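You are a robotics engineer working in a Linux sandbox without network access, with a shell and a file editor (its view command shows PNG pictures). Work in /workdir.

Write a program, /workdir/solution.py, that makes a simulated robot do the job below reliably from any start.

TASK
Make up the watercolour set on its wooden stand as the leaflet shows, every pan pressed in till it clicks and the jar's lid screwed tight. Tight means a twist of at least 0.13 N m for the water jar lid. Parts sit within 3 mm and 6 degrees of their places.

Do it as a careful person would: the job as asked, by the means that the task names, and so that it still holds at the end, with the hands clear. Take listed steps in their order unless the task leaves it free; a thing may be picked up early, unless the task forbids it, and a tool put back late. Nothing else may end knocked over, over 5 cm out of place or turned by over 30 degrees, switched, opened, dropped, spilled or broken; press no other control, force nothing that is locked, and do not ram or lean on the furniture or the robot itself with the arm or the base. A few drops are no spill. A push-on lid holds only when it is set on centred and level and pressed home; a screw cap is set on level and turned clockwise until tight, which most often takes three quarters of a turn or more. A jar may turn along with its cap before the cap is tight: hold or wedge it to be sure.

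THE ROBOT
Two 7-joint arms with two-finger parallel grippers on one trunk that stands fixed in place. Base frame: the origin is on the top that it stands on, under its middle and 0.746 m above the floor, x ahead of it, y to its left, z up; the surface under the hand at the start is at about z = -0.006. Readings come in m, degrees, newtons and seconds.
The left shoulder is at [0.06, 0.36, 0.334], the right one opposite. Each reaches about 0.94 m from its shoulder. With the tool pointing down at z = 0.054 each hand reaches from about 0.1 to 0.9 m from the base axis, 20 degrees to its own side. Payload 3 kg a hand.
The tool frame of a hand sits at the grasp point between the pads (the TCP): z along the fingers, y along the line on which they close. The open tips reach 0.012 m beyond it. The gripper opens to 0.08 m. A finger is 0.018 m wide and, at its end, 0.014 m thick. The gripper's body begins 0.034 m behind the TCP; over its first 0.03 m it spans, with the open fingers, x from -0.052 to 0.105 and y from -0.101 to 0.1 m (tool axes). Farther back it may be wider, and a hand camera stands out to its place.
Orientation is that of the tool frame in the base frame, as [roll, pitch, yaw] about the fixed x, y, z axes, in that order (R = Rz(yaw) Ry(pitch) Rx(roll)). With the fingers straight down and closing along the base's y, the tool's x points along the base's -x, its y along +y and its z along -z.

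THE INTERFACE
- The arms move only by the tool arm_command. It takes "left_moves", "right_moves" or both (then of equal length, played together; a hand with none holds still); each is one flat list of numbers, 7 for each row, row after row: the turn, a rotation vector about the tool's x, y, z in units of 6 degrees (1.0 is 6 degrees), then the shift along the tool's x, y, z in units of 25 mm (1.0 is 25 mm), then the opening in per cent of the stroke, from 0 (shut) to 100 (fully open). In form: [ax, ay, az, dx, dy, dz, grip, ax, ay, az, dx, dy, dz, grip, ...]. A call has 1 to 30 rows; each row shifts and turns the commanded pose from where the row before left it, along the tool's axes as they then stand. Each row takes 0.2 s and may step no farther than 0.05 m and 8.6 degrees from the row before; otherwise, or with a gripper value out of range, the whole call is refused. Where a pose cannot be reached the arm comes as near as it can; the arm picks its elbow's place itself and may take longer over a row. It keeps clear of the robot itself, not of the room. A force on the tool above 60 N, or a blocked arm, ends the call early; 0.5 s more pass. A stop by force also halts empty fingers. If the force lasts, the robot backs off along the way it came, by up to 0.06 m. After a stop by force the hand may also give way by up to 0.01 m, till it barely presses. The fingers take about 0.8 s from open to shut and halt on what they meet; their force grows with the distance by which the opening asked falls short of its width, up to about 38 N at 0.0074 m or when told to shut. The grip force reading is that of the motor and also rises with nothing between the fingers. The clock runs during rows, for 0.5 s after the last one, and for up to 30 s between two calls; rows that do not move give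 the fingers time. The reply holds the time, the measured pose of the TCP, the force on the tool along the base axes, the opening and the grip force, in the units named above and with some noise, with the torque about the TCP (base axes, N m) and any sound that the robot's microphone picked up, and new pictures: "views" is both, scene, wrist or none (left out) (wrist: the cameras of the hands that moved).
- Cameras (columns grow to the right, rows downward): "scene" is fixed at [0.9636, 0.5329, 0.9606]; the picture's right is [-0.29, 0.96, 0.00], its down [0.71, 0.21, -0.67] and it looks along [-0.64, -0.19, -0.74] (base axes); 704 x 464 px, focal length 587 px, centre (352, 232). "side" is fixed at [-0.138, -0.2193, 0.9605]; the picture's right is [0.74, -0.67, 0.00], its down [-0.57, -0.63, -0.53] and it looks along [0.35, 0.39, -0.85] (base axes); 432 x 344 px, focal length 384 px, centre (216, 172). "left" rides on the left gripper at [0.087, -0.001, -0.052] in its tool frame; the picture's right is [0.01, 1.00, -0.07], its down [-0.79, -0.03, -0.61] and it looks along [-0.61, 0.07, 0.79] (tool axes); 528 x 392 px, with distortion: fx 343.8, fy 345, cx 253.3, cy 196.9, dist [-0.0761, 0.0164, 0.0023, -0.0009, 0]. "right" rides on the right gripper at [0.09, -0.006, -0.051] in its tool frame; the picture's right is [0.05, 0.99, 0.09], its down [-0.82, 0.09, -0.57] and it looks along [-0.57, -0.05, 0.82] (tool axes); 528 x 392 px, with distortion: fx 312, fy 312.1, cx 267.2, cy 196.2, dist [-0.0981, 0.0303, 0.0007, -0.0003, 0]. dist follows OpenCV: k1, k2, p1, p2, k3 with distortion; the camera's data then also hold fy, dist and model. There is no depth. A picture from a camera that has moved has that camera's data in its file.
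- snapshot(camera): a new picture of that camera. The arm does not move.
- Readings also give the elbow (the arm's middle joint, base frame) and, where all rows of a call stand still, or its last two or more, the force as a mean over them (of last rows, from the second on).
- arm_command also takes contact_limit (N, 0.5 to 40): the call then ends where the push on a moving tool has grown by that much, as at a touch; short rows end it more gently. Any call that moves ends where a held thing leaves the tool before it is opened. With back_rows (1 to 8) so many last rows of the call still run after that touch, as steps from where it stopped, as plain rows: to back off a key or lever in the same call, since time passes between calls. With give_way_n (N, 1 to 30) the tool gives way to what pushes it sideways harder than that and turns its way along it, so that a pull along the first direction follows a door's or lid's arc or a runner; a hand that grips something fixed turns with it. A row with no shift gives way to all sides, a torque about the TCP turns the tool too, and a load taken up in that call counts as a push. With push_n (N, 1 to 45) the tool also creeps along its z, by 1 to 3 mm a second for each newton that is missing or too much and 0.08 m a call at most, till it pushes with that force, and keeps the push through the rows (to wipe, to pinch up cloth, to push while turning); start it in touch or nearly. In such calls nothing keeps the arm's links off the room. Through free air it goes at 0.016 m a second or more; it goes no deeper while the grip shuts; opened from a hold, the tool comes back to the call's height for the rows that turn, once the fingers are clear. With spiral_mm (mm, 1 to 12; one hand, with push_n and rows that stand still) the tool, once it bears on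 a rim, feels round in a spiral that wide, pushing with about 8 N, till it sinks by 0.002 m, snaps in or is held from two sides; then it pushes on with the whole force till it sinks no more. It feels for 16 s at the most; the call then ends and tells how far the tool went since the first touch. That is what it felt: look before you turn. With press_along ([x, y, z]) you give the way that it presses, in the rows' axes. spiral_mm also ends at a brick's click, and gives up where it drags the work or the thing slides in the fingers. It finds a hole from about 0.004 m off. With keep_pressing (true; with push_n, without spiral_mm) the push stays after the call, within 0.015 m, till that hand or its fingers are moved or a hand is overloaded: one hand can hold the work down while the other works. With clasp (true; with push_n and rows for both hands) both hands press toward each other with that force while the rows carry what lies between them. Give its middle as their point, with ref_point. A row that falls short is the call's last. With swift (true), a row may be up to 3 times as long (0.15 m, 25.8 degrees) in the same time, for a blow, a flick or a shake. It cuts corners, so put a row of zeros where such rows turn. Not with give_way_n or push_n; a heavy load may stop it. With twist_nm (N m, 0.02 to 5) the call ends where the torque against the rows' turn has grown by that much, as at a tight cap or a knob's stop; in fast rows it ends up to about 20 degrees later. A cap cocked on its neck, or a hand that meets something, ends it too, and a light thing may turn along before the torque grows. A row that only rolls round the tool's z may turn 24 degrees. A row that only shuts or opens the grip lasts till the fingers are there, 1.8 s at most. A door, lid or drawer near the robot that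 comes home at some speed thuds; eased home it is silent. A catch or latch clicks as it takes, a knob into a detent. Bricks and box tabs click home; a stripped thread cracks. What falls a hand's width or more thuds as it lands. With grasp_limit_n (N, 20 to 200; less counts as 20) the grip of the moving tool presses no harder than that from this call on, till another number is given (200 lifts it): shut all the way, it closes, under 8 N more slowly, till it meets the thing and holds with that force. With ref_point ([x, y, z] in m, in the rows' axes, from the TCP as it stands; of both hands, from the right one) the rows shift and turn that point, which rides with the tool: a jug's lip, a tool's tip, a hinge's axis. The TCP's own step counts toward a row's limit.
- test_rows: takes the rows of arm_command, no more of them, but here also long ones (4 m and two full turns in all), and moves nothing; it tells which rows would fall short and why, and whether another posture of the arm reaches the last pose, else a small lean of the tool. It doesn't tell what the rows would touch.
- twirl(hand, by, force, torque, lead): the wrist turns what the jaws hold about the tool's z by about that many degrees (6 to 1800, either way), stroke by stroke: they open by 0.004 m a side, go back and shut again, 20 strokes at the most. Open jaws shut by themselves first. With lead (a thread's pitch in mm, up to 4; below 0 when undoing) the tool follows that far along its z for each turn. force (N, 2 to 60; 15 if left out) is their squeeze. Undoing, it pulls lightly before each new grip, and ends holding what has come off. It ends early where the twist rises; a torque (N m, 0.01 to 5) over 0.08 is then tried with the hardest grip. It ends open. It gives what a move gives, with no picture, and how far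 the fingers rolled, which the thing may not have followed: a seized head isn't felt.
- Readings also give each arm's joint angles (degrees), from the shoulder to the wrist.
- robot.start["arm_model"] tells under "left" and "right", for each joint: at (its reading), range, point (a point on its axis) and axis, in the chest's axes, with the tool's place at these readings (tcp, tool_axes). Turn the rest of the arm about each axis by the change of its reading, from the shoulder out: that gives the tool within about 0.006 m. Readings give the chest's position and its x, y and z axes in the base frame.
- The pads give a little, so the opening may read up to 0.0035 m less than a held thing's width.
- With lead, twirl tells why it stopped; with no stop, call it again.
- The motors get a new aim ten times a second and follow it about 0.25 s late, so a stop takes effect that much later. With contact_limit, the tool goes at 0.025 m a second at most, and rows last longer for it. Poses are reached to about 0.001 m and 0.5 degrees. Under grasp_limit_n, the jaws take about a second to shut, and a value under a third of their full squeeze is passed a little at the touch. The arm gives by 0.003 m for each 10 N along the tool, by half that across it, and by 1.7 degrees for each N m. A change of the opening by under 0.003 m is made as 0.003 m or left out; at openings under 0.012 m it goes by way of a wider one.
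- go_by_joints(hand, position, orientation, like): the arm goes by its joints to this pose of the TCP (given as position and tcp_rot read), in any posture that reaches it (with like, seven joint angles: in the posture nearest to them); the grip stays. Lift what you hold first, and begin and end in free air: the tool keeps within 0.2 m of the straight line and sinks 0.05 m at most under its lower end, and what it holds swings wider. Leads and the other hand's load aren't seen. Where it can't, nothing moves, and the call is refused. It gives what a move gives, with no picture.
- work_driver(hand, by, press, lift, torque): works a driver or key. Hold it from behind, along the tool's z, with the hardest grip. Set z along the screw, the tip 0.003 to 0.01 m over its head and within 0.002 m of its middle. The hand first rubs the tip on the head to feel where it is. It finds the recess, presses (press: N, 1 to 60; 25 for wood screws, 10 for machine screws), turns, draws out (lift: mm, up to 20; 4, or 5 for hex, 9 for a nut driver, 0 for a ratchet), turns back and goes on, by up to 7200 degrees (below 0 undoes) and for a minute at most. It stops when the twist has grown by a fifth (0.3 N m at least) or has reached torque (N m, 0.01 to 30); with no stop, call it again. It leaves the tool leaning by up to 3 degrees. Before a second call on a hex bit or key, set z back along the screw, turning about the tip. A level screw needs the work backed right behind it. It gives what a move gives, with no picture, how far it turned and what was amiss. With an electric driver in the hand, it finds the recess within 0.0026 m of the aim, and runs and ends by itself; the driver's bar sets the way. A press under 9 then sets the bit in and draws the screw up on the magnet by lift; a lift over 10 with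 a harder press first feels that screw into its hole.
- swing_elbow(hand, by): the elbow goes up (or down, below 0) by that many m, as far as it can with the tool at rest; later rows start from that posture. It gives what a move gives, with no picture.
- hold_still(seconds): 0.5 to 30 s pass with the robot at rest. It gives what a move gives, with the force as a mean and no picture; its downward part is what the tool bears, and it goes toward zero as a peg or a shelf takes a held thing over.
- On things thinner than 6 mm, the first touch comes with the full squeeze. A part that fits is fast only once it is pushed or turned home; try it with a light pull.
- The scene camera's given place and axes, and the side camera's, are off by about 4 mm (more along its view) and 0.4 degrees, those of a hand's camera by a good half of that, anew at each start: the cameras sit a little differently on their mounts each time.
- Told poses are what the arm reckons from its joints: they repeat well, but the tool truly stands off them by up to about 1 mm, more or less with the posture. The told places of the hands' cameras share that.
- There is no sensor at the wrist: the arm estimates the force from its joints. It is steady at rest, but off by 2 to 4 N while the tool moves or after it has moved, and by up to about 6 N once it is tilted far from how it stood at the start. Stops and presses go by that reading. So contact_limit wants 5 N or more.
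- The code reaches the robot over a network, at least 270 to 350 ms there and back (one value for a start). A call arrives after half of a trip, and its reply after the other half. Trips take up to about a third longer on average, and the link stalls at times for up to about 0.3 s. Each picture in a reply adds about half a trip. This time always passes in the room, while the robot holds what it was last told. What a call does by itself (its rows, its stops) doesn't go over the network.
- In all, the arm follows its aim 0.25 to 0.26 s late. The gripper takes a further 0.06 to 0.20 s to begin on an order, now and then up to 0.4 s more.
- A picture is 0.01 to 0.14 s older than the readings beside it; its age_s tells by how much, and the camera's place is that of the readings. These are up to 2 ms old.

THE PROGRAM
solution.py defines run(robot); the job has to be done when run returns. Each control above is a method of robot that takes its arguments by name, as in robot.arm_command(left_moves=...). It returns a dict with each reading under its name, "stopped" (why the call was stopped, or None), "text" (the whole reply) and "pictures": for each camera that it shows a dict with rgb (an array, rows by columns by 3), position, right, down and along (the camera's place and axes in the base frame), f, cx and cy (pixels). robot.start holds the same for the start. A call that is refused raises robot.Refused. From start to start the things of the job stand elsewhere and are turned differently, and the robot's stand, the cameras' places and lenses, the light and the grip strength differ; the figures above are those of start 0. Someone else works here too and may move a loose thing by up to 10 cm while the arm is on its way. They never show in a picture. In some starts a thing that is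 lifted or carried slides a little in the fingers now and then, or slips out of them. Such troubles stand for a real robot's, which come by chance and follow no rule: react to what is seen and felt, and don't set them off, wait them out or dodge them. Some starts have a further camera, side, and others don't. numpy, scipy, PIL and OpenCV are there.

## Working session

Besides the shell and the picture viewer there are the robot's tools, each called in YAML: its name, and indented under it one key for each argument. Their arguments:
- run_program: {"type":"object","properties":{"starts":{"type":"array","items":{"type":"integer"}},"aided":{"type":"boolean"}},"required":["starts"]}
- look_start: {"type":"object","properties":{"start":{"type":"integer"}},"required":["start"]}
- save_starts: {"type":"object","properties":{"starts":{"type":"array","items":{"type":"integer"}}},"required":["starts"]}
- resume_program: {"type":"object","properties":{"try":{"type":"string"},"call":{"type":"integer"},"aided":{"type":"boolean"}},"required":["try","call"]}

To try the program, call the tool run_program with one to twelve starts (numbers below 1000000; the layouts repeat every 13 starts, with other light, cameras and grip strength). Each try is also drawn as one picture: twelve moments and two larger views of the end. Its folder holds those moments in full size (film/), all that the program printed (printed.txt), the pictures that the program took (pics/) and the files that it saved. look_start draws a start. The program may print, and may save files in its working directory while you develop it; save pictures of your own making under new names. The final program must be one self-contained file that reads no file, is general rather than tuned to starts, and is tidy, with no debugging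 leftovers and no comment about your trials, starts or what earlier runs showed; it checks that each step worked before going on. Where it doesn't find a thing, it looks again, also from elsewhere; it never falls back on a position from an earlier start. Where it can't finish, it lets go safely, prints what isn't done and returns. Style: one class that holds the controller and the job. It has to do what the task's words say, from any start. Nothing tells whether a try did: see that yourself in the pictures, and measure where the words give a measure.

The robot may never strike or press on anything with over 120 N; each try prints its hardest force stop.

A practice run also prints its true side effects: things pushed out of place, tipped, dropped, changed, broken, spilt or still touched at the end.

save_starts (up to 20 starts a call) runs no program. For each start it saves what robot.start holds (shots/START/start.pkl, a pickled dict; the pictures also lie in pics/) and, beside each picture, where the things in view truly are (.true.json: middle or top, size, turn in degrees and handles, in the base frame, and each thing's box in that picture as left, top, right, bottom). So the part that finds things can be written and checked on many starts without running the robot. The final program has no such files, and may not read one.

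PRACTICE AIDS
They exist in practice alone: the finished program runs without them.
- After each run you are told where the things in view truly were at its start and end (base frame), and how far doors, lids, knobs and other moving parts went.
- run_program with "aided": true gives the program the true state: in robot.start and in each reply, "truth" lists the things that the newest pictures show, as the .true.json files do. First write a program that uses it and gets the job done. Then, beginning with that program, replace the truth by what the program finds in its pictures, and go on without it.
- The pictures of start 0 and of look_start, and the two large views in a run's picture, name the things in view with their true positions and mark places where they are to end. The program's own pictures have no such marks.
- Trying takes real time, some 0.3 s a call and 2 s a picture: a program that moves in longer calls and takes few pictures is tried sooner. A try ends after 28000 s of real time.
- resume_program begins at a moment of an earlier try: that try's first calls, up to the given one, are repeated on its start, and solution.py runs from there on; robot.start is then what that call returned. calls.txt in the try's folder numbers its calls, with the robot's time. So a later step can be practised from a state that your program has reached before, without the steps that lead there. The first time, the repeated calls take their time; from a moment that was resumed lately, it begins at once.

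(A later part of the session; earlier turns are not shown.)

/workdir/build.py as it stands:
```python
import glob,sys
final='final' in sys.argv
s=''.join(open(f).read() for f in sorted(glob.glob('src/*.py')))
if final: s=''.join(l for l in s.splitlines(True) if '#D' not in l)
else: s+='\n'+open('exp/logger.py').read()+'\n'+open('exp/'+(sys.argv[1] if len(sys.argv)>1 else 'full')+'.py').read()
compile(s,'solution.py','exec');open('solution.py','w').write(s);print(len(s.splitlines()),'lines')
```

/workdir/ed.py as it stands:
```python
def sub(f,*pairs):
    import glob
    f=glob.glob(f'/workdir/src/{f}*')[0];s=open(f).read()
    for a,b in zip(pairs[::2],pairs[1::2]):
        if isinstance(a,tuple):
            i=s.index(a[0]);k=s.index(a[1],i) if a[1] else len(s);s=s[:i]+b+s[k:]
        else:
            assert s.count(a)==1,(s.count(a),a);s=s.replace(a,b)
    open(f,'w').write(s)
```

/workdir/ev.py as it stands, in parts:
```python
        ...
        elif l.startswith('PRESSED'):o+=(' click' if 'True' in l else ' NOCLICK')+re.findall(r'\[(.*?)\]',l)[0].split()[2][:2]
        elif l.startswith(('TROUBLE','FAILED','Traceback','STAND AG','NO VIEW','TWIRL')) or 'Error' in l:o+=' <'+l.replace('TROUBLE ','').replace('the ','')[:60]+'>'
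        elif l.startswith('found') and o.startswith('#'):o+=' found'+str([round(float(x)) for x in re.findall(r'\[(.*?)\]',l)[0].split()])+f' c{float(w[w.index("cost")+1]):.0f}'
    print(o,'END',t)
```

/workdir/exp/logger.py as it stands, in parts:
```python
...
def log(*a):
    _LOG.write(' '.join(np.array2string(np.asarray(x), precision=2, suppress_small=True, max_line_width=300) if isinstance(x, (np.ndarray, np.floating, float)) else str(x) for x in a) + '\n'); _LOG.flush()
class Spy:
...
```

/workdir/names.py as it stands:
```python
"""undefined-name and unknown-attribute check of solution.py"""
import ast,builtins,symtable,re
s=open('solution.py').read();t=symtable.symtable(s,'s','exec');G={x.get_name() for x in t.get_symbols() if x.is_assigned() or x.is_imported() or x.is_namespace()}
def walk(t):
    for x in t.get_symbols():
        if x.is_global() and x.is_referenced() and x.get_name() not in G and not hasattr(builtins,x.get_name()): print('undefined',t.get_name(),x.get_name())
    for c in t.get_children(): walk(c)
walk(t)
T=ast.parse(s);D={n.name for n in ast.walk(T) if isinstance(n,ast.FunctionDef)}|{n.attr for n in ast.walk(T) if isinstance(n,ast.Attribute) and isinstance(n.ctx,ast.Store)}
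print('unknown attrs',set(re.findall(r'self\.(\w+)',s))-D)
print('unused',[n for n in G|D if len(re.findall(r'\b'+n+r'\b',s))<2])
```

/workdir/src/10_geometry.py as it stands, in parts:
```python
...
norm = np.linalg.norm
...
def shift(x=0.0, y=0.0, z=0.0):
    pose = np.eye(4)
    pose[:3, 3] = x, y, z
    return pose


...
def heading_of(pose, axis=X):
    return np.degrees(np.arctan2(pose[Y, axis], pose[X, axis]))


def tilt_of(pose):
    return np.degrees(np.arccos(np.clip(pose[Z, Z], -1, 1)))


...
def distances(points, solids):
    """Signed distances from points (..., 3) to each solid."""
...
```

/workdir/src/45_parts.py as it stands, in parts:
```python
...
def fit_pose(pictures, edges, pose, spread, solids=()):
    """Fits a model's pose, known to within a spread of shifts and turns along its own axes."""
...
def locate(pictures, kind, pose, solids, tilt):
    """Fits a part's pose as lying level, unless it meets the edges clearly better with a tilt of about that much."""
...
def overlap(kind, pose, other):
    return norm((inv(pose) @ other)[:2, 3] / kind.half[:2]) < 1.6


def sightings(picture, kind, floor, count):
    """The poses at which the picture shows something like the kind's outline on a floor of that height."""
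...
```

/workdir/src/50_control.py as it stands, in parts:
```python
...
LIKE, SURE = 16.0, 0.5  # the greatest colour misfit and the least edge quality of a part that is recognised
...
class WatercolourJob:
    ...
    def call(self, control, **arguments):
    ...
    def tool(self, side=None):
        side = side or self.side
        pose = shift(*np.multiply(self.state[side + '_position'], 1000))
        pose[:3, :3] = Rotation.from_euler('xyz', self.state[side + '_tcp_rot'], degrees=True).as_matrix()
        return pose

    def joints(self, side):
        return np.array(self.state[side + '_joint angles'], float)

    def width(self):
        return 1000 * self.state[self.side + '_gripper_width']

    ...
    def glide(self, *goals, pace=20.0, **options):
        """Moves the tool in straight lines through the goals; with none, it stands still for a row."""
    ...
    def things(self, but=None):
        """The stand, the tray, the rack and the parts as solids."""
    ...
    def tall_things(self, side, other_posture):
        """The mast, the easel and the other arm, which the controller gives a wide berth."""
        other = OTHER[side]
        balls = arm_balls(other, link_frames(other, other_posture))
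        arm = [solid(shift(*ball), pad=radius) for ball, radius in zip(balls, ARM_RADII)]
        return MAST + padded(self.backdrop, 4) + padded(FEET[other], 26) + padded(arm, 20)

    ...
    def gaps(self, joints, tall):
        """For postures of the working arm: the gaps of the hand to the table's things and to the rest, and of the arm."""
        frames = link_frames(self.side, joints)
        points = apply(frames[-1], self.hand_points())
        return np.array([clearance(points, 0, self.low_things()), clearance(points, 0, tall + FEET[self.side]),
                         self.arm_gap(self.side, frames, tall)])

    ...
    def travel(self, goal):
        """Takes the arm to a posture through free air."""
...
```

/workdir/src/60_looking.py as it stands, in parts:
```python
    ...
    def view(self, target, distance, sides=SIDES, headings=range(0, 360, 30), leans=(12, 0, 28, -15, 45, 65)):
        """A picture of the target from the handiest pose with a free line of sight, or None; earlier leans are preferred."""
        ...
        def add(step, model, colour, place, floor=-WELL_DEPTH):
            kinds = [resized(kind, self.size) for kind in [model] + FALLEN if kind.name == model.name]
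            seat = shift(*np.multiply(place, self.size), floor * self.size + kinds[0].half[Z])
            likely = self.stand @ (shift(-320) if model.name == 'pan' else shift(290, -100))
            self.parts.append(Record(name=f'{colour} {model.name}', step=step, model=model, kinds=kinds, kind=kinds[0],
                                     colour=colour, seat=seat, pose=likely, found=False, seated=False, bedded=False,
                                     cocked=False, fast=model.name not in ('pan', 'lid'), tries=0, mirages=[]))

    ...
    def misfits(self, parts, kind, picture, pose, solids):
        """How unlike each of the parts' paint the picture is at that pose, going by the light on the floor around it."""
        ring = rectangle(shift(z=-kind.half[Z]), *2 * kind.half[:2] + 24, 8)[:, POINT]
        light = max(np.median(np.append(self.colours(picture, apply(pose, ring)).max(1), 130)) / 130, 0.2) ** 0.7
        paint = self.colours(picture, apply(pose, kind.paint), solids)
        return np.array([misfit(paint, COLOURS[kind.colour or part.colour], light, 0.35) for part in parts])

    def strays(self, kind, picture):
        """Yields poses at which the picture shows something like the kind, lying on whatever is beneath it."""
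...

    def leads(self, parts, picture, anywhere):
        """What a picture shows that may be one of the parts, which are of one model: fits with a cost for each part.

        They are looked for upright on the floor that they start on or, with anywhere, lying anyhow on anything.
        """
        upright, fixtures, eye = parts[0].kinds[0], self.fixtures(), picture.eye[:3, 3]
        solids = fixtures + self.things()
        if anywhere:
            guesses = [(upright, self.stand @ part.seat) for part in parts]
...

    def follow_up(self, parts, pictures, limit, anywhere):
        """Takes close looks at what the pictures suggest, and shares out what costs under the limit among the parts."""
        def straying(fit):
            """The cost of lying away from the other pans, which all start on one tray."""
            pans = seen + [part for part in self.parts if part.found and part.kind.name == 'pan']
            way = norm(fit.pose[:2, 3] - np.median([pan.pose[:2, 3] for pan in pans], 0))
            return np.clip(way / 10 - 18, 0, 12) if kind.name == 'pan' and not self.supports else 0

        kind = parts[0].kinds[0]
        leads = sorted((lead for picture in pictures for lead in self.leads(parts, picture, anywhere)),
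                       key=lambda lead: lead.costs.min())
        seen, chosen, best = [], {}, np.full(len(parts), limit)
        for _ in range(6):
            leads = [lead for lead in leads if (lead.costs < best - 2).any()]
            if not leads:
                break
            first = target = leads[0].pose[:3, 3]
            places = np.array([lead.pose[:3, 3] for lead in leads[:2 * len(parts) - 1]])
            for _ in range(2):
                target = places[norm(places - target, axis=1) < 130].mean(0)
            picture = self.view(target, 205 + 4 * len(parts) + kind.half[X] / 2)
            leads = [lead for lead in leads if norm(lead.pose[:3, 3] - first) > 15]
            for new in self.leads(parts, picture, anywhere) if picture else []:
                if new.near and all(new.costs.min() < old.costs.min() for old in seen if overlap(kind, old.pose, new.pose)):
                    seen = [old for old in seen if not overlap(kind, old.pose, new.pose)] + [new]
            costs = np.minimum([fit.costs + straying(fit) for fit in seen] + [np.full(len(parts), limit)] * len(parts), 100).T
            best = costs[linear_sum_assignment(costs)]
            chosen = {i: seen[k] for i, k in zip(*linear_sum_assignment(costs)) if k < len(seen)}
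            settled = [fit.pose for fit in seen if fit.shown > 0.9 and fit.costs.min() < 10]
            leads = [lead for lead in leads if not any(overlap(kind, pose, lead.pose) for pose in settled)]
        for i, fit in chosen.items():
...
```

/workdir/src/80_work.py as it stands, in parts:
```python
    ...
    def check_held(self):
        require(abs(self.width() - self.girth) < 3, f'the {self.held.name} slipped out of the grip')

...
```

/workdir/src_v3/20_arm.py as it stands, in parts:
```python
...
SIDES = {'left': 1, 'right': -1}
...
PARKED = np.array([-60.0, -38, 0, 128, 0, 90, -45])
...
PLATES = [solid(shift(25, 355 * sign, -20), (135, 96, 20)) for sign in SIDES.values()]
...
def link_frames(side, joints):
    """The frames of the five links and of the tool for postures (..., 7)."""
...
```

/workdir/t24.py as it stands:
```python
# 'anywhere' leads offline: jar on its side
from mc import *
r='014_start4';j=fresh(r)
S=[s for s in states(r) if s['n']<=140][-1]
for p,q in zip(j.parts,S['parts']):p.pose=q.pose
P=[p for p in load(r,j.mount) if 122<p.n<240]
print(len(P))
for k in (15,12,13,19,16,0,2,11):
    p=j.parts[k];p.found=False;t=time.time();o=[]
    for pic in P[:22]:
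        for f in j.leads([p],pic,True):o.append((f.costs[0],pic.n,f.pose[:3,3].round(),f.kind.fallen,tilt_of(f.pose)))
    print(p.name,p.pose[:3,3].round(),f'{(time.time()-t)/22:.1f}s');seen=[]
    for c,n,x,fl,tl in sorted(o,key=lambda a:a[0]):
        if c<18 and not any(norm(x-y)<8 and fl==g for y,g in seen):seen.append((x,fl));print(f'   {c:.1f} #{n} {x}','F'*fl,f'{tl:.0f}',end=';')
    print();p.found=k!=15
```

```bash
cd /workdir && python - <<'EOF'
from ed import sub
sub('60',("    def leads(self","    def follow_up"),'''    def oddness(self, part, pose):
        """The cost of supposing a lost part far from where it was lost, on another part or at the robot's feet."""
        way = norm(pose[:2, 3] - part.pose[:2, 3])
        on_other = any(overlap(other.kind, other.pose, pose) for other in self.parts if other.found)
        at_feet = distances(pose[:3, 3] * [1, 1, 0], PLATES + self.fixtures()).min() < 8
        return np.clip(way / 40 - 3, 0, 5) + 3 * on_other + 5 * at_feet + tilt_of(pose) / 10

    def leads(self, parts, pictures, anywhere):
        """What may be one of the parts, which are of one model: fits to the pictures with a cost for each part.

        They are looked for upright on the floor that they start on or, with anywhere, lying anyhow on anything.
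        """
        picture, upright, fixtures = pictures[0], parts[0].kinds[0], self.fixtures()
        eye, solids = picture.eye[:3, 3], fixtures + self.things()
        if anywhere:
            guesses = [(upright, self.stand @ part.seat) for part in parts]
            guesses += [(kind, pose) for kind in parts[0].kinds for pose in self.strays(kind, picture)]
        else:
            count = 3 * sum(part.kind.name == upright.name for part in self.parts) + 8
            guesses = [(upright, pose) for pose in sightings(picture, upright, self.table + upright.floor, count)]
        found = []
        for kind, pose in guesses:
            if distances(pose[:3, 3], solids).min() < -4 or self.misfits(parts, kind, picture, pose, ()).min() > 3 * LIKE:
                continue
            near = norm(pose[:3, 3] - eye) < 360
            if near or kind.long:
                fit = locate([picture], kind, pose, solids, 10 * anywhere)
            else:
                fit = fit_pose([picture], kind.contour, pose, (3, 3, 2, 0, 0, 4), solids)
            fit.pose[:3, 3] = eye + (fit.pose[:3, 3] - eye) * (pose[Z, 3] - eye[Z]) / (fit.pose[Z, 3] - eye[Z])
            if fit.quality > SURE and len(pictures) > 1:
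                fit = locate(pictures, kind, fit.pose, solids, 10)
            if fit.quality > SURE and fit.shown > 0.45:
                fit.kind, fit.near, misfits = kind, near, self.misfits(parts, kind, picture, fit.pose, fixtures)
                doubt = 25 * (1 - fit.quality) + 10 * (1 - fit.shown) + 3 * kind.fallen + anywhere * self.oddness(parts[0], fit.pose)
                doubt += 3 * sum(norm(place - fit.pose[:2, 3]) < 10 for place in parts[0].mirages)
                fit.costs = np.where(misfits < LIKE, misfits + doubt, np.inf)
                found += [fit] * bool(np.isfinite(fit.costs).any())
        return found

    def close_ups(self, target, distance, twice):
        """Pictures of the target; a second one is from another side."""
        first = self.view(target, distance)
        second = first and twice and self.view(target, distance, SIDES, heading_of(first.tool) + np.arange(-120, 121, 30))
        return [picture for picture in (first, second) if picture]

''',
"self.leads(parts, picture, anywhere)),","self.leads(parts, [picture], anywhere)),",
"picture = self.view(target, 205 + 4 * len(parts) + kind.half[X] / 2)","close = self.close_ups(target, 205 + 4 * len(parts) + kind.half[X] / 2, anywhere)",
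"self.leads(parts, picture, anywhere) if picture else []","self.leads(parts, close, anywhere) if close else []")
EOF
cat > exp/drops.py <<'EOF'
class Clumsy(WatercolourJob):
    """practice only: lets parts go in mid carry, by opening the fingers"""
    KEEP = None
    def take_stock(s):
        super().take_stock()
        s.R = np.random.default_rng(int(s.table * 1e4) % 9973); s.dropped = set()
        for k in s.R.permutation(12)[3:]: s.parts[k].seated = s.parts[k].fast = True
    def search(s, parts, pictures):
        if s.supports and parts[0].tries > 5: parts[0].seated = parts[0].fast = True; log('FAILED gave up'); return
        try: super().search(parts, pictures)
        except RuntimeError:
            if not s.supports: raise
            parts[0].seated = parts[0].fast = True; log('FAILED not found')
    def look_around(s, *a): return islice(super().look_around(*a), 7)
    def look_over(s, parts): pass
    def tighten(s, part): part.fast = True
    def finish(s, parts):
        try: super().finish(parts)
        except RuntimeError as e:
            log('FAILED', e)
            for p in parts: p.seated = p.fast = True
    def put(s, grip, spot):
        k = [p is s.held for p in s.parts].index(True)
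        if k in s.dropped: return super().put(grip, spot)
        s.dropped.add(k); s.check_held()
        a = s.tool()[:3, 3]; b = link_frames(s.side, grip.posture)[-1][:3, 3]; f = s.R.uniform(0.05, 1)
        q = s.joints(s.side); q = q + f * (grip.posture - q)
        if s.gaps(q[None], s.tall_things(s.side, PARKED)).min() < 15: q = grip.posture
        s.travel(q); u = (b - a) * [1, 1, 0]; u *= s.R.uniform(5, 30) / norm(u); T = s.tool()
        if distances(T[:3, 3], s.fixtures()).min() < 130: u *= .2
        s.glide(shift(*-u) @ T)
        rows = s.rows([T, shift(*u) @ T], 45); rows[6] = rows[13] = min(100 * (s.width() + 14) / 80, 100)
        s.call('arm_command', **{s.side + '_moves': rows}); s.aim[s.side] = s.tool()
        log('TROUBLE made-drop', T[:3, 3].round()); s.venture = s.side, T
        raise RuntimeError('')
def run(robot):
    Clumsy(Spy(robot)).run()
EOF
python - <<'EOF'
s=open('/workdir/ev.py').read()
s=s.replace("""+f' c{float(w[w.index("cost")+1]):.0f}'""","""+f' c{float(w[w.index("cost")+1]):.0f}'+'F'*('FALLEN' in l)+f' T{float(w[-1]):.0f}'*(float(w[-1])>1)+f'#{n}'""")
s=s.replace("""o+=' <'+l.replace('TROUBLE ','').replace('the ','')[:60]+'>'""","""o+=(' <'+l.replace('TROUBLE ','').replace('the ','')[-34:]+'>')*(l!='TROUBLE')""")
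open('/workdir/ev.py','w').write(s)
s=open('/workdir/t24.py').read()
s=s.replace("j.leads([p],pic,True)","j.leads([p],[pic],True)").replace("c<18 and","c<18 and len(seen)<4 and").replace("(15,12,13,19,16,0,2,11)","(15,12,2)")
open('/workdir/t24.py','w').write(s)
EOF
python build.py drops && python names.py && OMP_NUM_THREADS=1 python t24.py | cut -c1-250
```

```text
1736 lines
unknown attrs set()
unused ['_SHOTS', '__getattr__', 'resumed']
38
light blue jar [ 101. -161.  131.] 1.7s
   3.5 #133 [ 180. -144.   23.] F 0;   6.9 #137 [ 191. -146.   23.] F 0;   13.1 #131 [ 185. -150.   25.]  0;   15.8 #147 [ 181. -143.   25.]  7;
pale pink eraser [277.  57.  22.] 1.3s
   1.1 #137 [278.  57.  22.]  0;   7.2 #179 [402. -53.  21.]  0;   7.4 #179 [389. -53.  20.]  0;   9.1 #164 [254. 159.  27.]  25;
white pan [330. 349.  16.] 6.2s
   1.4 #189 [329. 348.  15.]  0;   4.6 #189 [329. 348.  15.] F 0;   5.7 #189 [324. 403.  15.]  0;   8.2 #168 [-125.  313.    8.]  0;
```

```bash
cd /workdir && cat >> exp/logger.py <<'EOF'
import builtins
def print(*a):
    if not str(a[0]).startswith('Setback'): builtins.print(*a)
EOF
python build.py drops
```

```text
1739 lines
```

run_program:
  starts: [144,146,148,149,153]
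  aided: true

```text
start 144: the program ran to its end; ended at 1575 s after 675 calls; force stops 0; side effects: none; picture: runs/019_start144/film.png
truly, at the start (base frame, m): wooden paint stand middle [0.342, -0.155, 0.009], turned -87.0 degrees; mixing dish middle [0.204, -0.336, 0.002], turned 5.0 degrees; mixing dish middle [0.225, -0.42, 0.002], turned -12.0 degrees; square water jar middle [0.269, -0.572, 0.016], turned -54.0 degrees; block eraser middle [0.327, -0.389, 0.001], turned -22.0 degrees; red round brush middle [0.511, -0.479, 0.013], turned -88.0 degrees; blue wash brush middle [0.428, -0.482, 0.013], turned -88.0 degrees; yellow sketching pencil middle [0.469, -0.478, 0.013], turned -88.0 degrees; white paint pan middle [0.293, 0.11, 0.008], turned -63.0 degrees; yellow paint pan middle [0.215, 0.128, 0.008], turned -63.0 degrees; orange paint pan middle [0.326, 0.184, 0.008], turned -63.0 degrees; red paint pan middle [0.247, 0.201, 0.008], turned -63.0 degrees; pink paint pan middle [0.169, 0.219, 0.008], turned -63.0 degrees; green paint pan middle [0.225, 0.247, 0.008], turned -63.0 degrees; blue paint pan middle [0.238, 0.082, 0.008], turned -63.0 degrees; grey paint pan middle [0.27, 0.156, 0.008], turned -63.0 degrees
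truly, at the end (base frame, m): wooden paint stand middle [0.343, -0.155, 0.009], turned -87.0 degrees; mixing dish middle [0.345, -0.275, 0.015], turned 62.0 degrees; mixing dish middle [0.279, -0.279, 0.015], turned -35.0 degrees; square water jar middle [0.415, -0.272, 0.029], turned -87.0 degrees; block eraser middle [0.304, -0.209, 0.014], turned 93.0 degrees; red round brush middle [0.372, -0.095, 0.023], turned -87.0 degrees; blue wash brush middle [0.4, -0.093, 0.023], turned -87.0 degrees; yellow sketching pencil middle [0.487, -0.25, -0.003], turned -87.0 degrees; white paint pan middle [0.293, 0.106, 0.008], turned -53.0 degrees; yellow paint pan middle [0.215, 0.128, 0.008], turned -63.0 degrees; orange paint pan middle [0.326, 0.184, 0.008], turned -63.0 degrees; red paint pan middle [0.247, 0.201, 0.008], turned -63.0 degrees; pink paint pan middle [0.329, -0.129, 0.013], turned -87.0 degrees; green paint pan middle [0.331, -0.156, 0.013], turned -87.0 degrees; blue paint pan middle [0.238, 0.082, 0.008], turned -63.0 degrees; grey paint pan middle [0.272, 0.159, 0.008], turned -64.0 degrees
The watercolour set is made up.

start 146: the program ran to its end; ended at 1894 s after 824 calls; force stops 0; side effects: none; picture: runs/019_start146/film.png
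truly, at the start (base frame, m): wooden paint stand middle [0.35, -0.157, 0.014], turned -88.0 degrees; mixing dish middle [0.203, -0.392, 0.007], turned 9.0 degrees; mixing dish middle [0.211, -0.472, 0.007], turned 2.0 degrees; square water jar middle [0.137, -0.505, 0.021], turned -90.0 degrees; block eraser middle [0.292, -0.392, 0.006], turned 24.0 degrees; red round brush middle [0.457, -0.474, 0.018], turned -85.0 degrees; blue wash brush middle [0.377, -0.48, 0.018], turned -85.0 degrees; yellow sketching pencil middle [0.417, -0.475, 0.018], turned -85.0 degrees; white paint pan middle [0.273, 0.094, 0.012], turned -76.0 degrees; yellow paint pan middle [0.2, 0.128, 0.012], turned -76.0 degrees; grey paint pan middle [0.26, 0.143, 0.012], turned -76.0 degrees; red paint pan middle [0.248, 0.193, 0.012], turned -76.0 degrees; pink paint pan middle [0.174, 0.227, 0.012], turned -76.0 degrees; green paint pan middle [0.235, 0.242, 0.012], turned -76.0 degrees; blue paint pan middle [0.212, 0.078, 0.012], turned -76.0 degrees; teal paint pan middle [0.333, 0.109, 0.012], turned -76.0 degrees
truly, at the end (base frame, m): wooden paint stand middle [0.353, -0.156, 0.014], turned -88.0 degrees; mixing dish middle [0.351, -0.273, 0.019], turned 4.0 degrees; mixing dish middle [0.289, -0.275, 0.019], turned 101.0 degrees; square water jar middle [0.291, -0.389, 0.021], turned -88.0 degrees; block eraser middle [0.314, -0.207, 0.018], turned 92.0 degrees; red round brush middle [0.382, -0.099, 0.028], turned -89.0 degrees; blue wash brush middle [0.409, -0.097, 0.028], turned -88.0 degrees; yellow sketching pencil middle [0.434, -0.097, 0.028], turned -88.0 degrees; white paint pan middle [0.273, 0.094, 0.012], turned -76.0 degrees; yellow paint pan middle [0.2,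 0.128, 0.012], turned -76.0 degrees; grey paint pan middle [0.338, -0.077, 0.018], turned -88.0 degrees; red paint pan middle [0.248, 0.193, 0.012], turned -76.0 degrees; pink paint pan middle [0.346, -0.225, 0.026], turned 175.0 degrees; green paint pan middle [0.235, 0.242, 0.012], turned -76.0 degrees; blue paint pan middle [0.212, 0.078, 0.012], turned -76.0 degrees; teal paint pan middle [0.333, 0.109, 0.012], turned -76.0 degrees
The watercolour set is made up.

start 148: the program ran to its end; ended at 2309 s after 1097 calls; force stops 0; side effects: none; picture: runs/019_start148/film.png
truly, at the start (base frame, m): wooden paint stand middle [0.243, -0.157, 0.007], turned -92.0 degrees; mixing dish middle [0.235, -0.384, 0.0], turned -1.0 degrees; mixing dish middle [0.16, -0.463, 0.0], turned -9.0 degrees; square water jar middle [0.232, -0.573, 0.014], turned -68.0 degrees; block eraser middle [0.297, -0.431, -0.001], turned -18.0 degrees; red round brush middle [0.575, -0.388, 0.011], turned -80.0 degrees; blue wash brush middle [0.493, -0.402, 0.011], turned -80.0 degrees; yellow sketching pencil middle [0.534, -0.393, 0.011], turned -80.0 degrees; white paint pan middle [0.291, 0.119, 0.006], turned -64.0 degrees; yellow paint pan middle [0.214, 0.137, 0.006], turned -64.0 degrees; grey paint pan middle [0.269, 0.164, 0.006], turned -64.0 degrees; red paint pan middle [0.247, 0.209, 0.006], turned -64.0 degrees; pink paint pan middle [0.169, 0.227, 0.006], turned -64.0 degrees; orange paint pan middle [0.324, 0.191, 0.006], turned -64.0 degrees; blue paint pan middle [0.236, 0.092, 0.006], turned -64.0 degrees; green paint pan middle [0.224, 0.254, 0.006], turned -64.0 degrees
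truly, at the end (base frame, m): wooden paint stand middle [0.243, -0.157, 0.007], turned -92.0 degrees; mixing dish middle [0.17, -0.274, 0.013], turned 59.0 degrees; mixing dish middle [0.233, -0.276, 0.013], turned 112.0 degrees; square water jar middle [0.304, -0.28, 0.027], turned -2.0 degrees; block eraser middle [0.2, -0.207, 0.012], turned -92.0 degrees; red round brush middle [0.277, -0.1, 0.022], turned -92.0 degrees; blue wash brush middle [0.304, -0.1, 0.022], turned -92.0 degrees; yellow sketching pencil middle [0.423, -0.17, -0.004], turned -87.0 degrees; white paint pan middle [0.293, 0.136, 0.006], turned -97.0 degrees; yellow paint pan middle [0.213, 0.137, 0.006], turned -63.0 degrees; grey paint pan middle [0.267, 0.163, 0.006], turned -72.0 degrees; red paint pan middle [0.291, -0.229, 0.02], turned -24.0 degrees; pink paint pan middle [0.169, 0.227, 0.006], turned -64.0 degrees; orange paint pan middle [0.327, 0.191, 0.006], turned -63.0 degrees; blue paint pan middle [0.23, 0.09, 0.006], turned -68.0 degrees; green paint pan middle [0.224, 0.254, 0.006], turned -64.0 degrees
The watercolour set is made up.

start 149: the program ran to its end; ended at 2256 s after 1028 calls; force stops 0; side effects: none; picture: runs/019_start149/film.png
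truly, at the start (base frame, m): wooden paint stand middle [0.265, 0.2, 0.01], turned -84.0 degrees; mixing dish middle [0.181, -0.022, 0.003], turned -16.0 degrees; mixing dish middle [0.1, -0.091, 0.003], turned 11.0 degrees; square water jar middle [0.182, -0.118, 0.017], turned -52.0 degrees; block eraser middle [0.306, -0.056, 0.002], turned 25.0 degrees; red round brush middle [0.469, -0.077, 0.014], turned -92.0 degrees; blue wash brush middle [0.385, -0.073, 0.014], turned -92.0 degrees; yellow sketching pencil middle [0.427, -0.073, 0.014], turned -92.0 degrees; white paint pan middle [0.238, 0.433, 0.009], turned -81.0 degrees; yellow paint pan middle [0.166, 0.475, 0.009], turned -81.0 degrees; orange paint pan middle [0.293, 0.495, 0.009], turned -81.0 degrees; red paint pan middle [0.221, 0.537, 0.009], turned -81.0 degrees; pink paint pan middle [0.15, 0.579, 0.009], turned -81.0 degrees; green paint pan middle [0.213, 0.588, 0.009], turned -81.0 degrees; blue paint pan middle [0.174, 0.423, 0.009], turned -81.0 degrees; grey paint pan middle [0.23, 0.485, 0.009], turned -81.0 degrees
truly, at the end (base frame, m): wooden paint stand middle [0.265, 0.2, 0.01], turned -84.0 degrees; mixing dish middle [0.209, 0.072, 0.015], turned -35.0 degrees; mixing dish middle [0.274, 0.078, 0.015], turned 43.0 degrees; square water jar middle [0.345, 0.086, 0.03], turned -84.0 degrees; block eraser middle [0.229, 0.143, 0.014], turned -83.0 degrees; red round brush middle [0.389, 0.138, -0.002], turned -86.0 degrees; blue wash brush middle [0.403, 0.099, -0.002], turned -90.0 degrees; yellow sketching pencil middle [0.345, 0.27, 0.024], turned -84.0 degrees; white paint pan middle [0.238, 0.433, 0.009], turned -81.0 degrees; yellow paint pan middle [0.166, 0.475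, 0.009], turned -81.0 degrees; orange paint pan middle [0.244, 0.281, 0.014], turned -84.0 degrees; red paint pan middle [0.221, 0.537, 0.009], turned -81.0 degrees; pink paint pan middle [0.15, 0.579, 0.009], turned -81.0 degrees; green paint pan middle [0.253, 0.198, 0.014], turned -84.0 degrees; blue paint pan middle [0.174, 0.423, 0.009], turned -81.0 degrees; grey paint pan middle [0.23, 0.485, 0.009], turned -81.0 degrees
The watercolour set is made up.

start 153: the program ran to its end; ended at 2293 s after 1068 calls; force stops 0; side effects: none; picture: runs/019_start153/film.png
truly, at the start (base frame, m): wooden paint stand middle [0.28, 0.138, 0.01], turned -96.0 degrees; mixing dish middle [0.099, 0.024, 0.003], turned 12.0 degrees; mixing dish middle [0.308, -0.175, 0.003], turned -11.0 degrees; square water jar middle [0.039, -0.223, 0.017], turned -81.0 degrees; block eraser middle [0.171, -0.14, 0.002], turned -31.0 degrees; red round brush middle [0.477, -0.202, 0.014], turned -93.0 degrees; blue wash brush middle [0.394, -0.197, 0.014], turned -93.0 degrees; yellow sketching pencil middle [0.436, -0.197, 0.014], turned -93.0 degrees; white paint pan middle [0.329, 0.351, 0.009], turned -94.0 degrees; yellow paint pan middle [0.269, 0.407, 0.009], turned -94.0 degrees; grey paint pan middle [0.332, 0.403, 0.009], turned -94.0 degrees; red paint pan middle [0.336, 0.455, 0.009], turned -94.0 degrees; pink paint pan middle [0.276, 0.511, 0.009], turned -94.0 degrees; orange paint pan middle [0.396, 0.399, 0.009], turned -94.0 degrees; blue paint pan middle [0.265, 0.355, 0.009], turned -94.0 degrees; green paint pan middle [0.339, 0.507, 0.009], turned -94.0 degrees
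truly, at the end (base frame, m): wooden paint stand middle [0.28, 0.136, 0.01], turned -96.0 degrees; mixing dish middle [0.261, 0.016, 0.016], turned -97.0 degrees; mixing dish middle [0.199, 0.025, 0.016], turned 6.0 degrees; square water jar middle [0.333, 0.009, 0.03], turned 84.0 degrees; block eraser middle [0.233, 0.089, 0.015], turned -96.0 degrees; red round brush middle [0.318, 0.191, 0.025], turned -96.0 degrees; blue wash brush middle [0.421, -0.033, -0.001], turned -94.0 degrees; yellow sketching pencil middle [0.461, -0.105, 0.014], turned -101.0 degrees; white paint pan middle [0.329, 0.351, 0.009], turned -94.0 degrees; yellow paint pan middle [0.269, 0.407, 0.009], turned -94.0 degrees; grey paint pan middle [0.332, 0.403, 0.009], turned -94.0 degrees; red paint pan middle [0.336, 0.455, 0.009], turned -94.0 degrees; pink paint pan middle [0.276, 0.511, 0.009], turned -94.0 degrees; orange paint pan middle [0.38, 0.397, 0.009], turned -101.0 degrees; blue paint pan middle [0.265, 0.355, 0.009], turned -94.0 degrees; green paint pan middle [0.221, 0.253, 0.014], turned -96.0 degrees
The watercolour set is made up.
```

```bash
cd /workdir && ls && ls src && wc -l src/* && cat build.py && ls runs | tail -20
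```

```text
bench.py
build.py
chk.py
crop.py
dev.py
ed.py
ev.py
exp
fit1.pkl
fit1.py
kin.py
lg.py
m1.py
m2.py
m3.py
m4.py
mc.py
mont.py
mount1.pkl
names.py
ortho.py
pics
runs
shots
solution.py
src
src_v1
src_v2
src_v3
start0
t1.py
t10.py
t11.py
t12.py
t13.py
t14.py
t15.py
t16.py
t17.py
t18.py
t19.py
t2.py
t20.py
t21.py
t22.py
t23.py
t24.py
t3.py
t4.py
t5.py
t6.py
t7.py
t8.py
t9.py
tab.py
v
vis0.py
10_geometry.py
20_arm.py
30_vision.py
40_models.py
45_parts.py
50_control.py
60_looking.py
70_planning.py
80_work.py
   98 src/10_geometry.py
  130 src/20_arm.py
  242 src/30_vision.py
   81 src/40_models.py
  176 src/45_parts.py
  237 src/50_control.py
  331 src/60_looking.py
   93 src/70_planning.py
  267 src/80_work.py
 1655 total
import glob,sys
final='final' in sys.argv
s=''.join(open(f).read() for f in sorted(glob.glob('src/*.py')))
if final: s=''.join(l for l in s.splitlines(True) if '#D' not in l)
else: s+='\n'+open('exp/logger.py').read()+'\n'+open('exp/'+(sys.argv[1] if len(sys.argv)>1 else 'full')+'.py').read()
compile(s,'solution.py','exec');open('solution.py','w').write(s);print(len(s.splitlines()),'lines')
013_start12
013_start2
013_start7
013_start8
013_start9
014_start12
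014_start4
014_start9
015_start12
016_start12
017_start12
018_start130
018_start134
018_start138
018_start142
019_start144
019_start146
019_start148
019_start149
019_start153
```

```bash
cd /workdir && cat src/10* src/20*
```

```text
"""Makes up the watercolour set on its wooden stand as the leaflet shows.

Lengths are in millimetres and angles in degrees; a pose is a 4 x 4 matrix in the base frame.
"""
from contextlib import suppress
from itertools import islice
from types import SimpleNamespace as Record

import cv2
import numpy as np
from scipy.ndimage import gaussian_filter1d
from scipy.optimize import linear_sum_assignment
from scipy.sparse.csgraph import dijkstra
from scipy.spatial.transform import Rotation

# ---------------------------------------------------------------- geometry

X, Y, Z = range(3)
norm = np.linalg.norm
inv = np.linalg.inv


def shift(x=0.0, y=0.0, z=0.0):
    pose = np.eye(4)
    pose[:3, 3] = x, y, z
    return pose


def turn(axis, degrees):
    """A turn about a coordinate axis; an array of angles gives an array of poses."""
    angle = np.radians(degrees)
    pose = np.zeros(np.shape(angle) + (4, 4))
    i, j = (axis + 1) % 3, (axis + 2) % 3
    pose[..., axis, axis] = pose[..., 3, 3] = 1
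    pose[..., i, i] = pose[..., j, j] = np.cos(angle)
    pose[..., j, i] = np.sin(angle)
    pose[..., i, j] = -pose[..., j, i]
    return pose


def to_pose(vector):
    """The pose of a shift and a rotation vector."""
    pose = shift(*vector[:3])
    pose[:3, :3] = cv2.Rodrigues(np.radians(vector[3:6]))[0]
    return pose


def to_vector(pose):
    return np.r_[pose[:3, 3], Rotation.from_matrix(pose[:3, :3]).as_rotvec(degrees=True)]


def turn_of(pose):
    return shift(*-pose[:3, 3]) @ pose


def apply(pose, points):
    return np.asarray(points, float) @ np.swapaxes(pose[..., :3, :3], -1, -2) + pose[..., None, :3, 3]


def heading_of(pose, axis=X):
    return np.degrees(np.arctan2(pose[Y, axis], pose[X, axis]))


def tilt_of(pose):
    return np.degrees(np.arccos(np.clip(pose[Z, Z], -1, 1)))


def solid(pose, half=(0, 0, 0), radius=0.0, pad=0.0):
    """A box about a pose, widened by radius around its z and by pad all round."""
    return np.r_[inv(pose)[:3].ravel(), half, radius, pad]


def padded(solids, pad):
    return [np.r_[one[:-1], one[-1] + pad] for one in solids]


def distances(points, solids):
    """Signed distances from points (..., 3) to each solid."""
    solids = np.asarray(solids, np.float32)
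    flat = np.reshape(points, (-1, 3)).astype(np.float32)
    x, y, z = (np.abs(flat @ solids[:, 4 * i:4 * i + 3].T + solids[:, 4 * i + 3]) - solids[:, 12 + i]
               for i in (X, Y, Z))

    def corner(a, b):
        return np.sqrt(np.maximum(a, 0) ** 2 + np.maximum(b, 0) ** 2) + np.minimum(np.maximum(a, b), 0)

    gaps = corner(corner(x, y) - solids[:, 15], z) - solids[:, 16]
    return gaps.reshape(np.shape(points)[:-1] + (len(solids),))


def clearance(centres, radii, solids, far=60.0):
    """The least gap between each set of balls (..., n, 3) and the solids, counted up to far."""
    low, high = centres.reshape(-1, 3).min(0), centres.reshape(-1, 3).max(0)
    near = distances((low + high) / 2, solids) < norm(high - low) / 2 + np.max(radii) + far
    gaps = distances(centres, np.asarray(solids)[near]).min(-1, initial=1e4) - radii
    return np.minimum(gaps.min(-1), far)


# ---------------------------------------------------------------- the robot's shape and reach

SIDES = {'left': 1, 'right': -1}
OTHER = {'left': 'right', 'right': 'left'}
MIRROR = np.outer([1, -1, 1, 1], [1, -1, 1, 1])  # the left arm is the right one's mirror image
SHOULDER = shift(60, -360, 334)
UPPER_ARM, FOREARM, WRIST = (82.5, 0, 316), (-82.5, 0, 384), (-88, 0, 207)
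JOINT_RANGE = np.array([[-164, 164], [-99, 99], [-164, 164], [28, 174], [-164, 164], [-33, 179], [-209, 119]])
JOINT_COMFORT = np.array([25, 15, 25, 12, 25, 20, 20])
PARKED = np.array([-60.0, -38, 0, 128, 0, 90, -45])
STROKE = 80.0
LENS = shift(89, 0, -52) @ turn(Y, -32)  # about where a hand camera sits, z into its free view

# Balls (x, y, z, radius) that cover the links from the shoulder to the wrist, in the links' frames.
LINK_BALLS = [np.array(balls, float) for balls in (
    [(0, 55, 0, 72), (0, -55, 0, 72), (0, 0, 100, 65), (0, 0, 170, 60)],
    [(-82, 0, -80, 60), (-40, 30, -30, 60), (0, 55, 0, 60)],
    [(0, -55, 0, 60), (-45, -30, 40, 60), (-82, 0, 95, 60)],
    [(0, 0, -230, 58), (0, 25, -180, 50), (0, 60, -130, 35), (0, 80, -80, 33), (0, 75, 0, 55)],
    [(0, 0, 0, 56), (-44, 0, 0, 50), (-88, 0, -35, 52), (-88, 0, 15, 52)])]
HAND_BALLS = np.array([(0, 0, -140, 47), (-38, -38, -125, 35), (-35, 0, -60, 23), (60, 0, -75, 15), (97, 0, -65, 25)]
                      + [(0, y, z, 30) for y in (-76, -40, 0, 40, 76) for z in (-62, -92)], float)
ARM_RADII = np.vstack(LINK_BALLS + [HAND_BALLS])[:, 3]
UPPER_BALLS, LOWER_BALLS, WRIST_BALLS = slice(0, 4), slice(4, 21), slice(14, None)

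MAST = [solid(shift(0, 0, 15), (0, 0, 30), 52), solid(shift(0, 0, 65), (0, 0, 22), 40),
        solid(shift(-23, 0, 97), (92, 28, 11)), solid(shift(-87, 0, 104), (0, 0, 17), 30),
        solid(shift(-3, 0, 100) @ turn(Y, -14) @ shift(z=450), (0, 0, 450), 19)]
FEET = {side: [solid(shift(60, 360 * sign, 60), (0, 0, 70), 76), solid(shift(60, 360 * sign, 200), (0, 0, 70), 64),
               solid(shift(-25, 360 * sign, 40), (45, 70, 50), 25)] for side, sign in SIDES.items()}
PLATES = [solid(shift(25, 355 * sign, -20), (135, 96, 20)) for sign in SIDES.values()]


def tool_pose(point, heading, lean=0.0):
    """Fingers down with the hand camera looking toward heading; lean raises the camera's side."""
    return shift(*point) @ turn(Z, heading) @ turn(Y, 180 + np.asarray(lean))


def tips_at(height, heading, lean, roll=0, over=(0, 0, 8)):
    """The tool pose that has a point of the tool over the origin and the fingertips down at that height."""
    pose = tool_pose((0, 0, 0), heading) @ turn(X, roll) @ turn(Y, lean) @ inv(shift(*over))
    return shift(z=height - apply(pose, [(-9, 0, 12), (9, 0, 12)])[:, Z].min()) @ pose


def backed(poses, way):
    """Tool poses drawn back by that way: first straight up, then along the fingers and on upward."""
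    along = max(way - 20, 0)
    poses = poses @ shift(z=-along)
    poses[..., Z, 3] += way - along + along * np.maximum(0.8 + poses[..., Z, Z], 0)
    return poses


def viewing(target, distance, heading, lean):
    """The tool pose at which the hand camera looks at the target from that distance."""
    return tool_pose(target, heading, lean) @ shift(*-LENS[:3, 3] - distance * LENS[:3, Z])


def link_frames(side, joints):
    """The frames of the five links and of the tool for postures (..., 7)."""
    q = np.moveaxis(np.asarray(joints, float), -1, 0)
    frames = [SHOULDER @ turn(Z, q[0]) @ turn(Y, q[1])]
    for step in (turn(Z, q[2]) @ shift(*UPPER_ARM), turn(Y, q[3]), shift(*FOREARM) @ turn(Z, q[4]),
                 turn(Y, q[5]), shift(*WRIST) @ turn(Z, q[6])):
        frames.append(frames[-1] @ step)
    return frames if side == 'right' else [frame * MIRROR for frame in frames]


def arm_balls(side, frames):
    flip = [1, -SIDES[side], 1]
    return np.concatenate([apply(frame, balls[:, :3] * flip)
                           for frame, balls in zip(frames, LINK_BALLS + [HAND_BALLS])], -2)


def self_clearance(balls):
    gaps = norm(balls[..., UPPER_BALLS, None, :] - balls[..., None, WRIST_BALLS, :], axis=-1)
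    return (gaps - ARM_RADII[UPPER_BALLS, None] - ARM_RADII[WRIST_BALLS]).min((-1, -2))


def gripper_points(opening):
    """Points on the fingers and on the underside of the gripper, in the tool frame."""
    fingers = [(x, sign * (opening / 2 + y), z) for sign in (-1, 1) for x in (-9, -3, 3, 9)
               for z, thick in ((12, 14), (2, 14), (-8, 15), (-20, 21)) for y in (0, thick / 2, thick)]
    body = [(x, y, z) for y in np.linspace(-101, 101, 13) for x, z in ((-16, -34), (16, -34), (-29, -62), (29, -62))]
    cameras = [(x, y, z) for y in (-18, 18) for x, z in ((-35, -36), (-52, -42), (80, -48), (105, -42), (120, -62))]
    return np.array(fingers + body + cameras, float)


def postures(side, poses):
    """Postures (..., n, 7) that give each tool pose, over a sweep of the last joint; NaN where there is none."""
    poses = np.asarray(poses) if side == 'right' else np.asarray(poses) * MIRROR
    q7 = np.arange(-206.0, 118, 3)
    wrist = inv(SHOULDER) @ poses[..., None, :, :] @ (turn(Z, -q7) @ inv(shift(*WRIST)))
    reach = np.einsum('...ij,...i->...j', wrist[..., :3, :3], wrist[..., :3, 3])
    upper, fore = norm(UPPER_ARM), norm(FOREARM)
    upper_angle, fore_angle = np.arctan2(UPPER_ARM[X], UPPER_ARM[Z]), np.arctan2(FOREARM[X], FOREARM[Z])
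    found = []
    with np.errstate(invalid='ignore', divide='ignore'):
        bend = np.arccos(((reach ** 2).sum(-1) - upper ** 2 - fore ** 2) / (2 * upper * fore))
        q4 = np.degrees(bend + upper_angle - fore_angle)
        across = upper * np.sin(fore_angle - bend) + FOREARM[X]
        along = upper * np.cos(fore_angle - bend) + FOREARM[Z]
        swivel = np.arcsin(-reach[..., Y] / across)
        for twist in (swivel, np.copysign(np.pi, swivel) - swivel):
            q6 = np.degrees(np.arctan2(across * np.cos(twist), along) - np.arctan2(reach[..., X], reach[..., Z]))
            q5, q6 = np.degrees(twist), (q6 + 90) % 360 - 90
            r = wrist @ turn(Y, -q6) @ turn(Z, -q5) @ turn(Y, -q4)
            for sign in (1, -1):
                q1 = np.degrees(np.arctan2(sign * r[..., Y, Z], sign * r[..., X, Z]))
                q2 = np.degrees(sign * np.arccos(r[..., Z, Z]))
                q3 = np.degrees(np.arctan2(sign * r[..., Z, Y], -sign * r[..., Z, X]))
                found.append(np.stack([q1, q2, q3, q4, q5, q6, q7 + 0 * q1], -1))
    found = np.concatenate(found, -2)
    found[~((found > JOINT_RANGE[:, 0] + 1.5) & (found < JOINT_RANGE[:, 1] - 1.5)).all(-1)] = np.nan
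    return found


def strain(joints):
    """How awkward postures are: near the joints' ends or with the elbow swung out."""
    margin = np.minimum(joints - JOINT_RANGE[:, 0], JOINT_RANGE[:, 1] - joints)
    cost = 4 * (np.maximum(1 - margin / JOINT_COMFORT, 0) ** 2).sum(-1)
    cost += (joints[..., 4] / 80) ** 2 + (joints[..., 2] / 90) ** 2 + np.maximum(1 - joints[..., 3] / 70, 0)
    cost += 4 * np.sin(np.radians(joints[..., 1:3])).prod(-1) ** 2
    return np.nan_to_num(cost, nan=np.inf)


def crowding(gap, least, ample):
    """A cost that is nil for an ample gap and infinite under the least one."""
    return np.where(gap < least, np.inf, 3 * np.maximum((ample - gap) / (ample - least), 0) ** 2)
```

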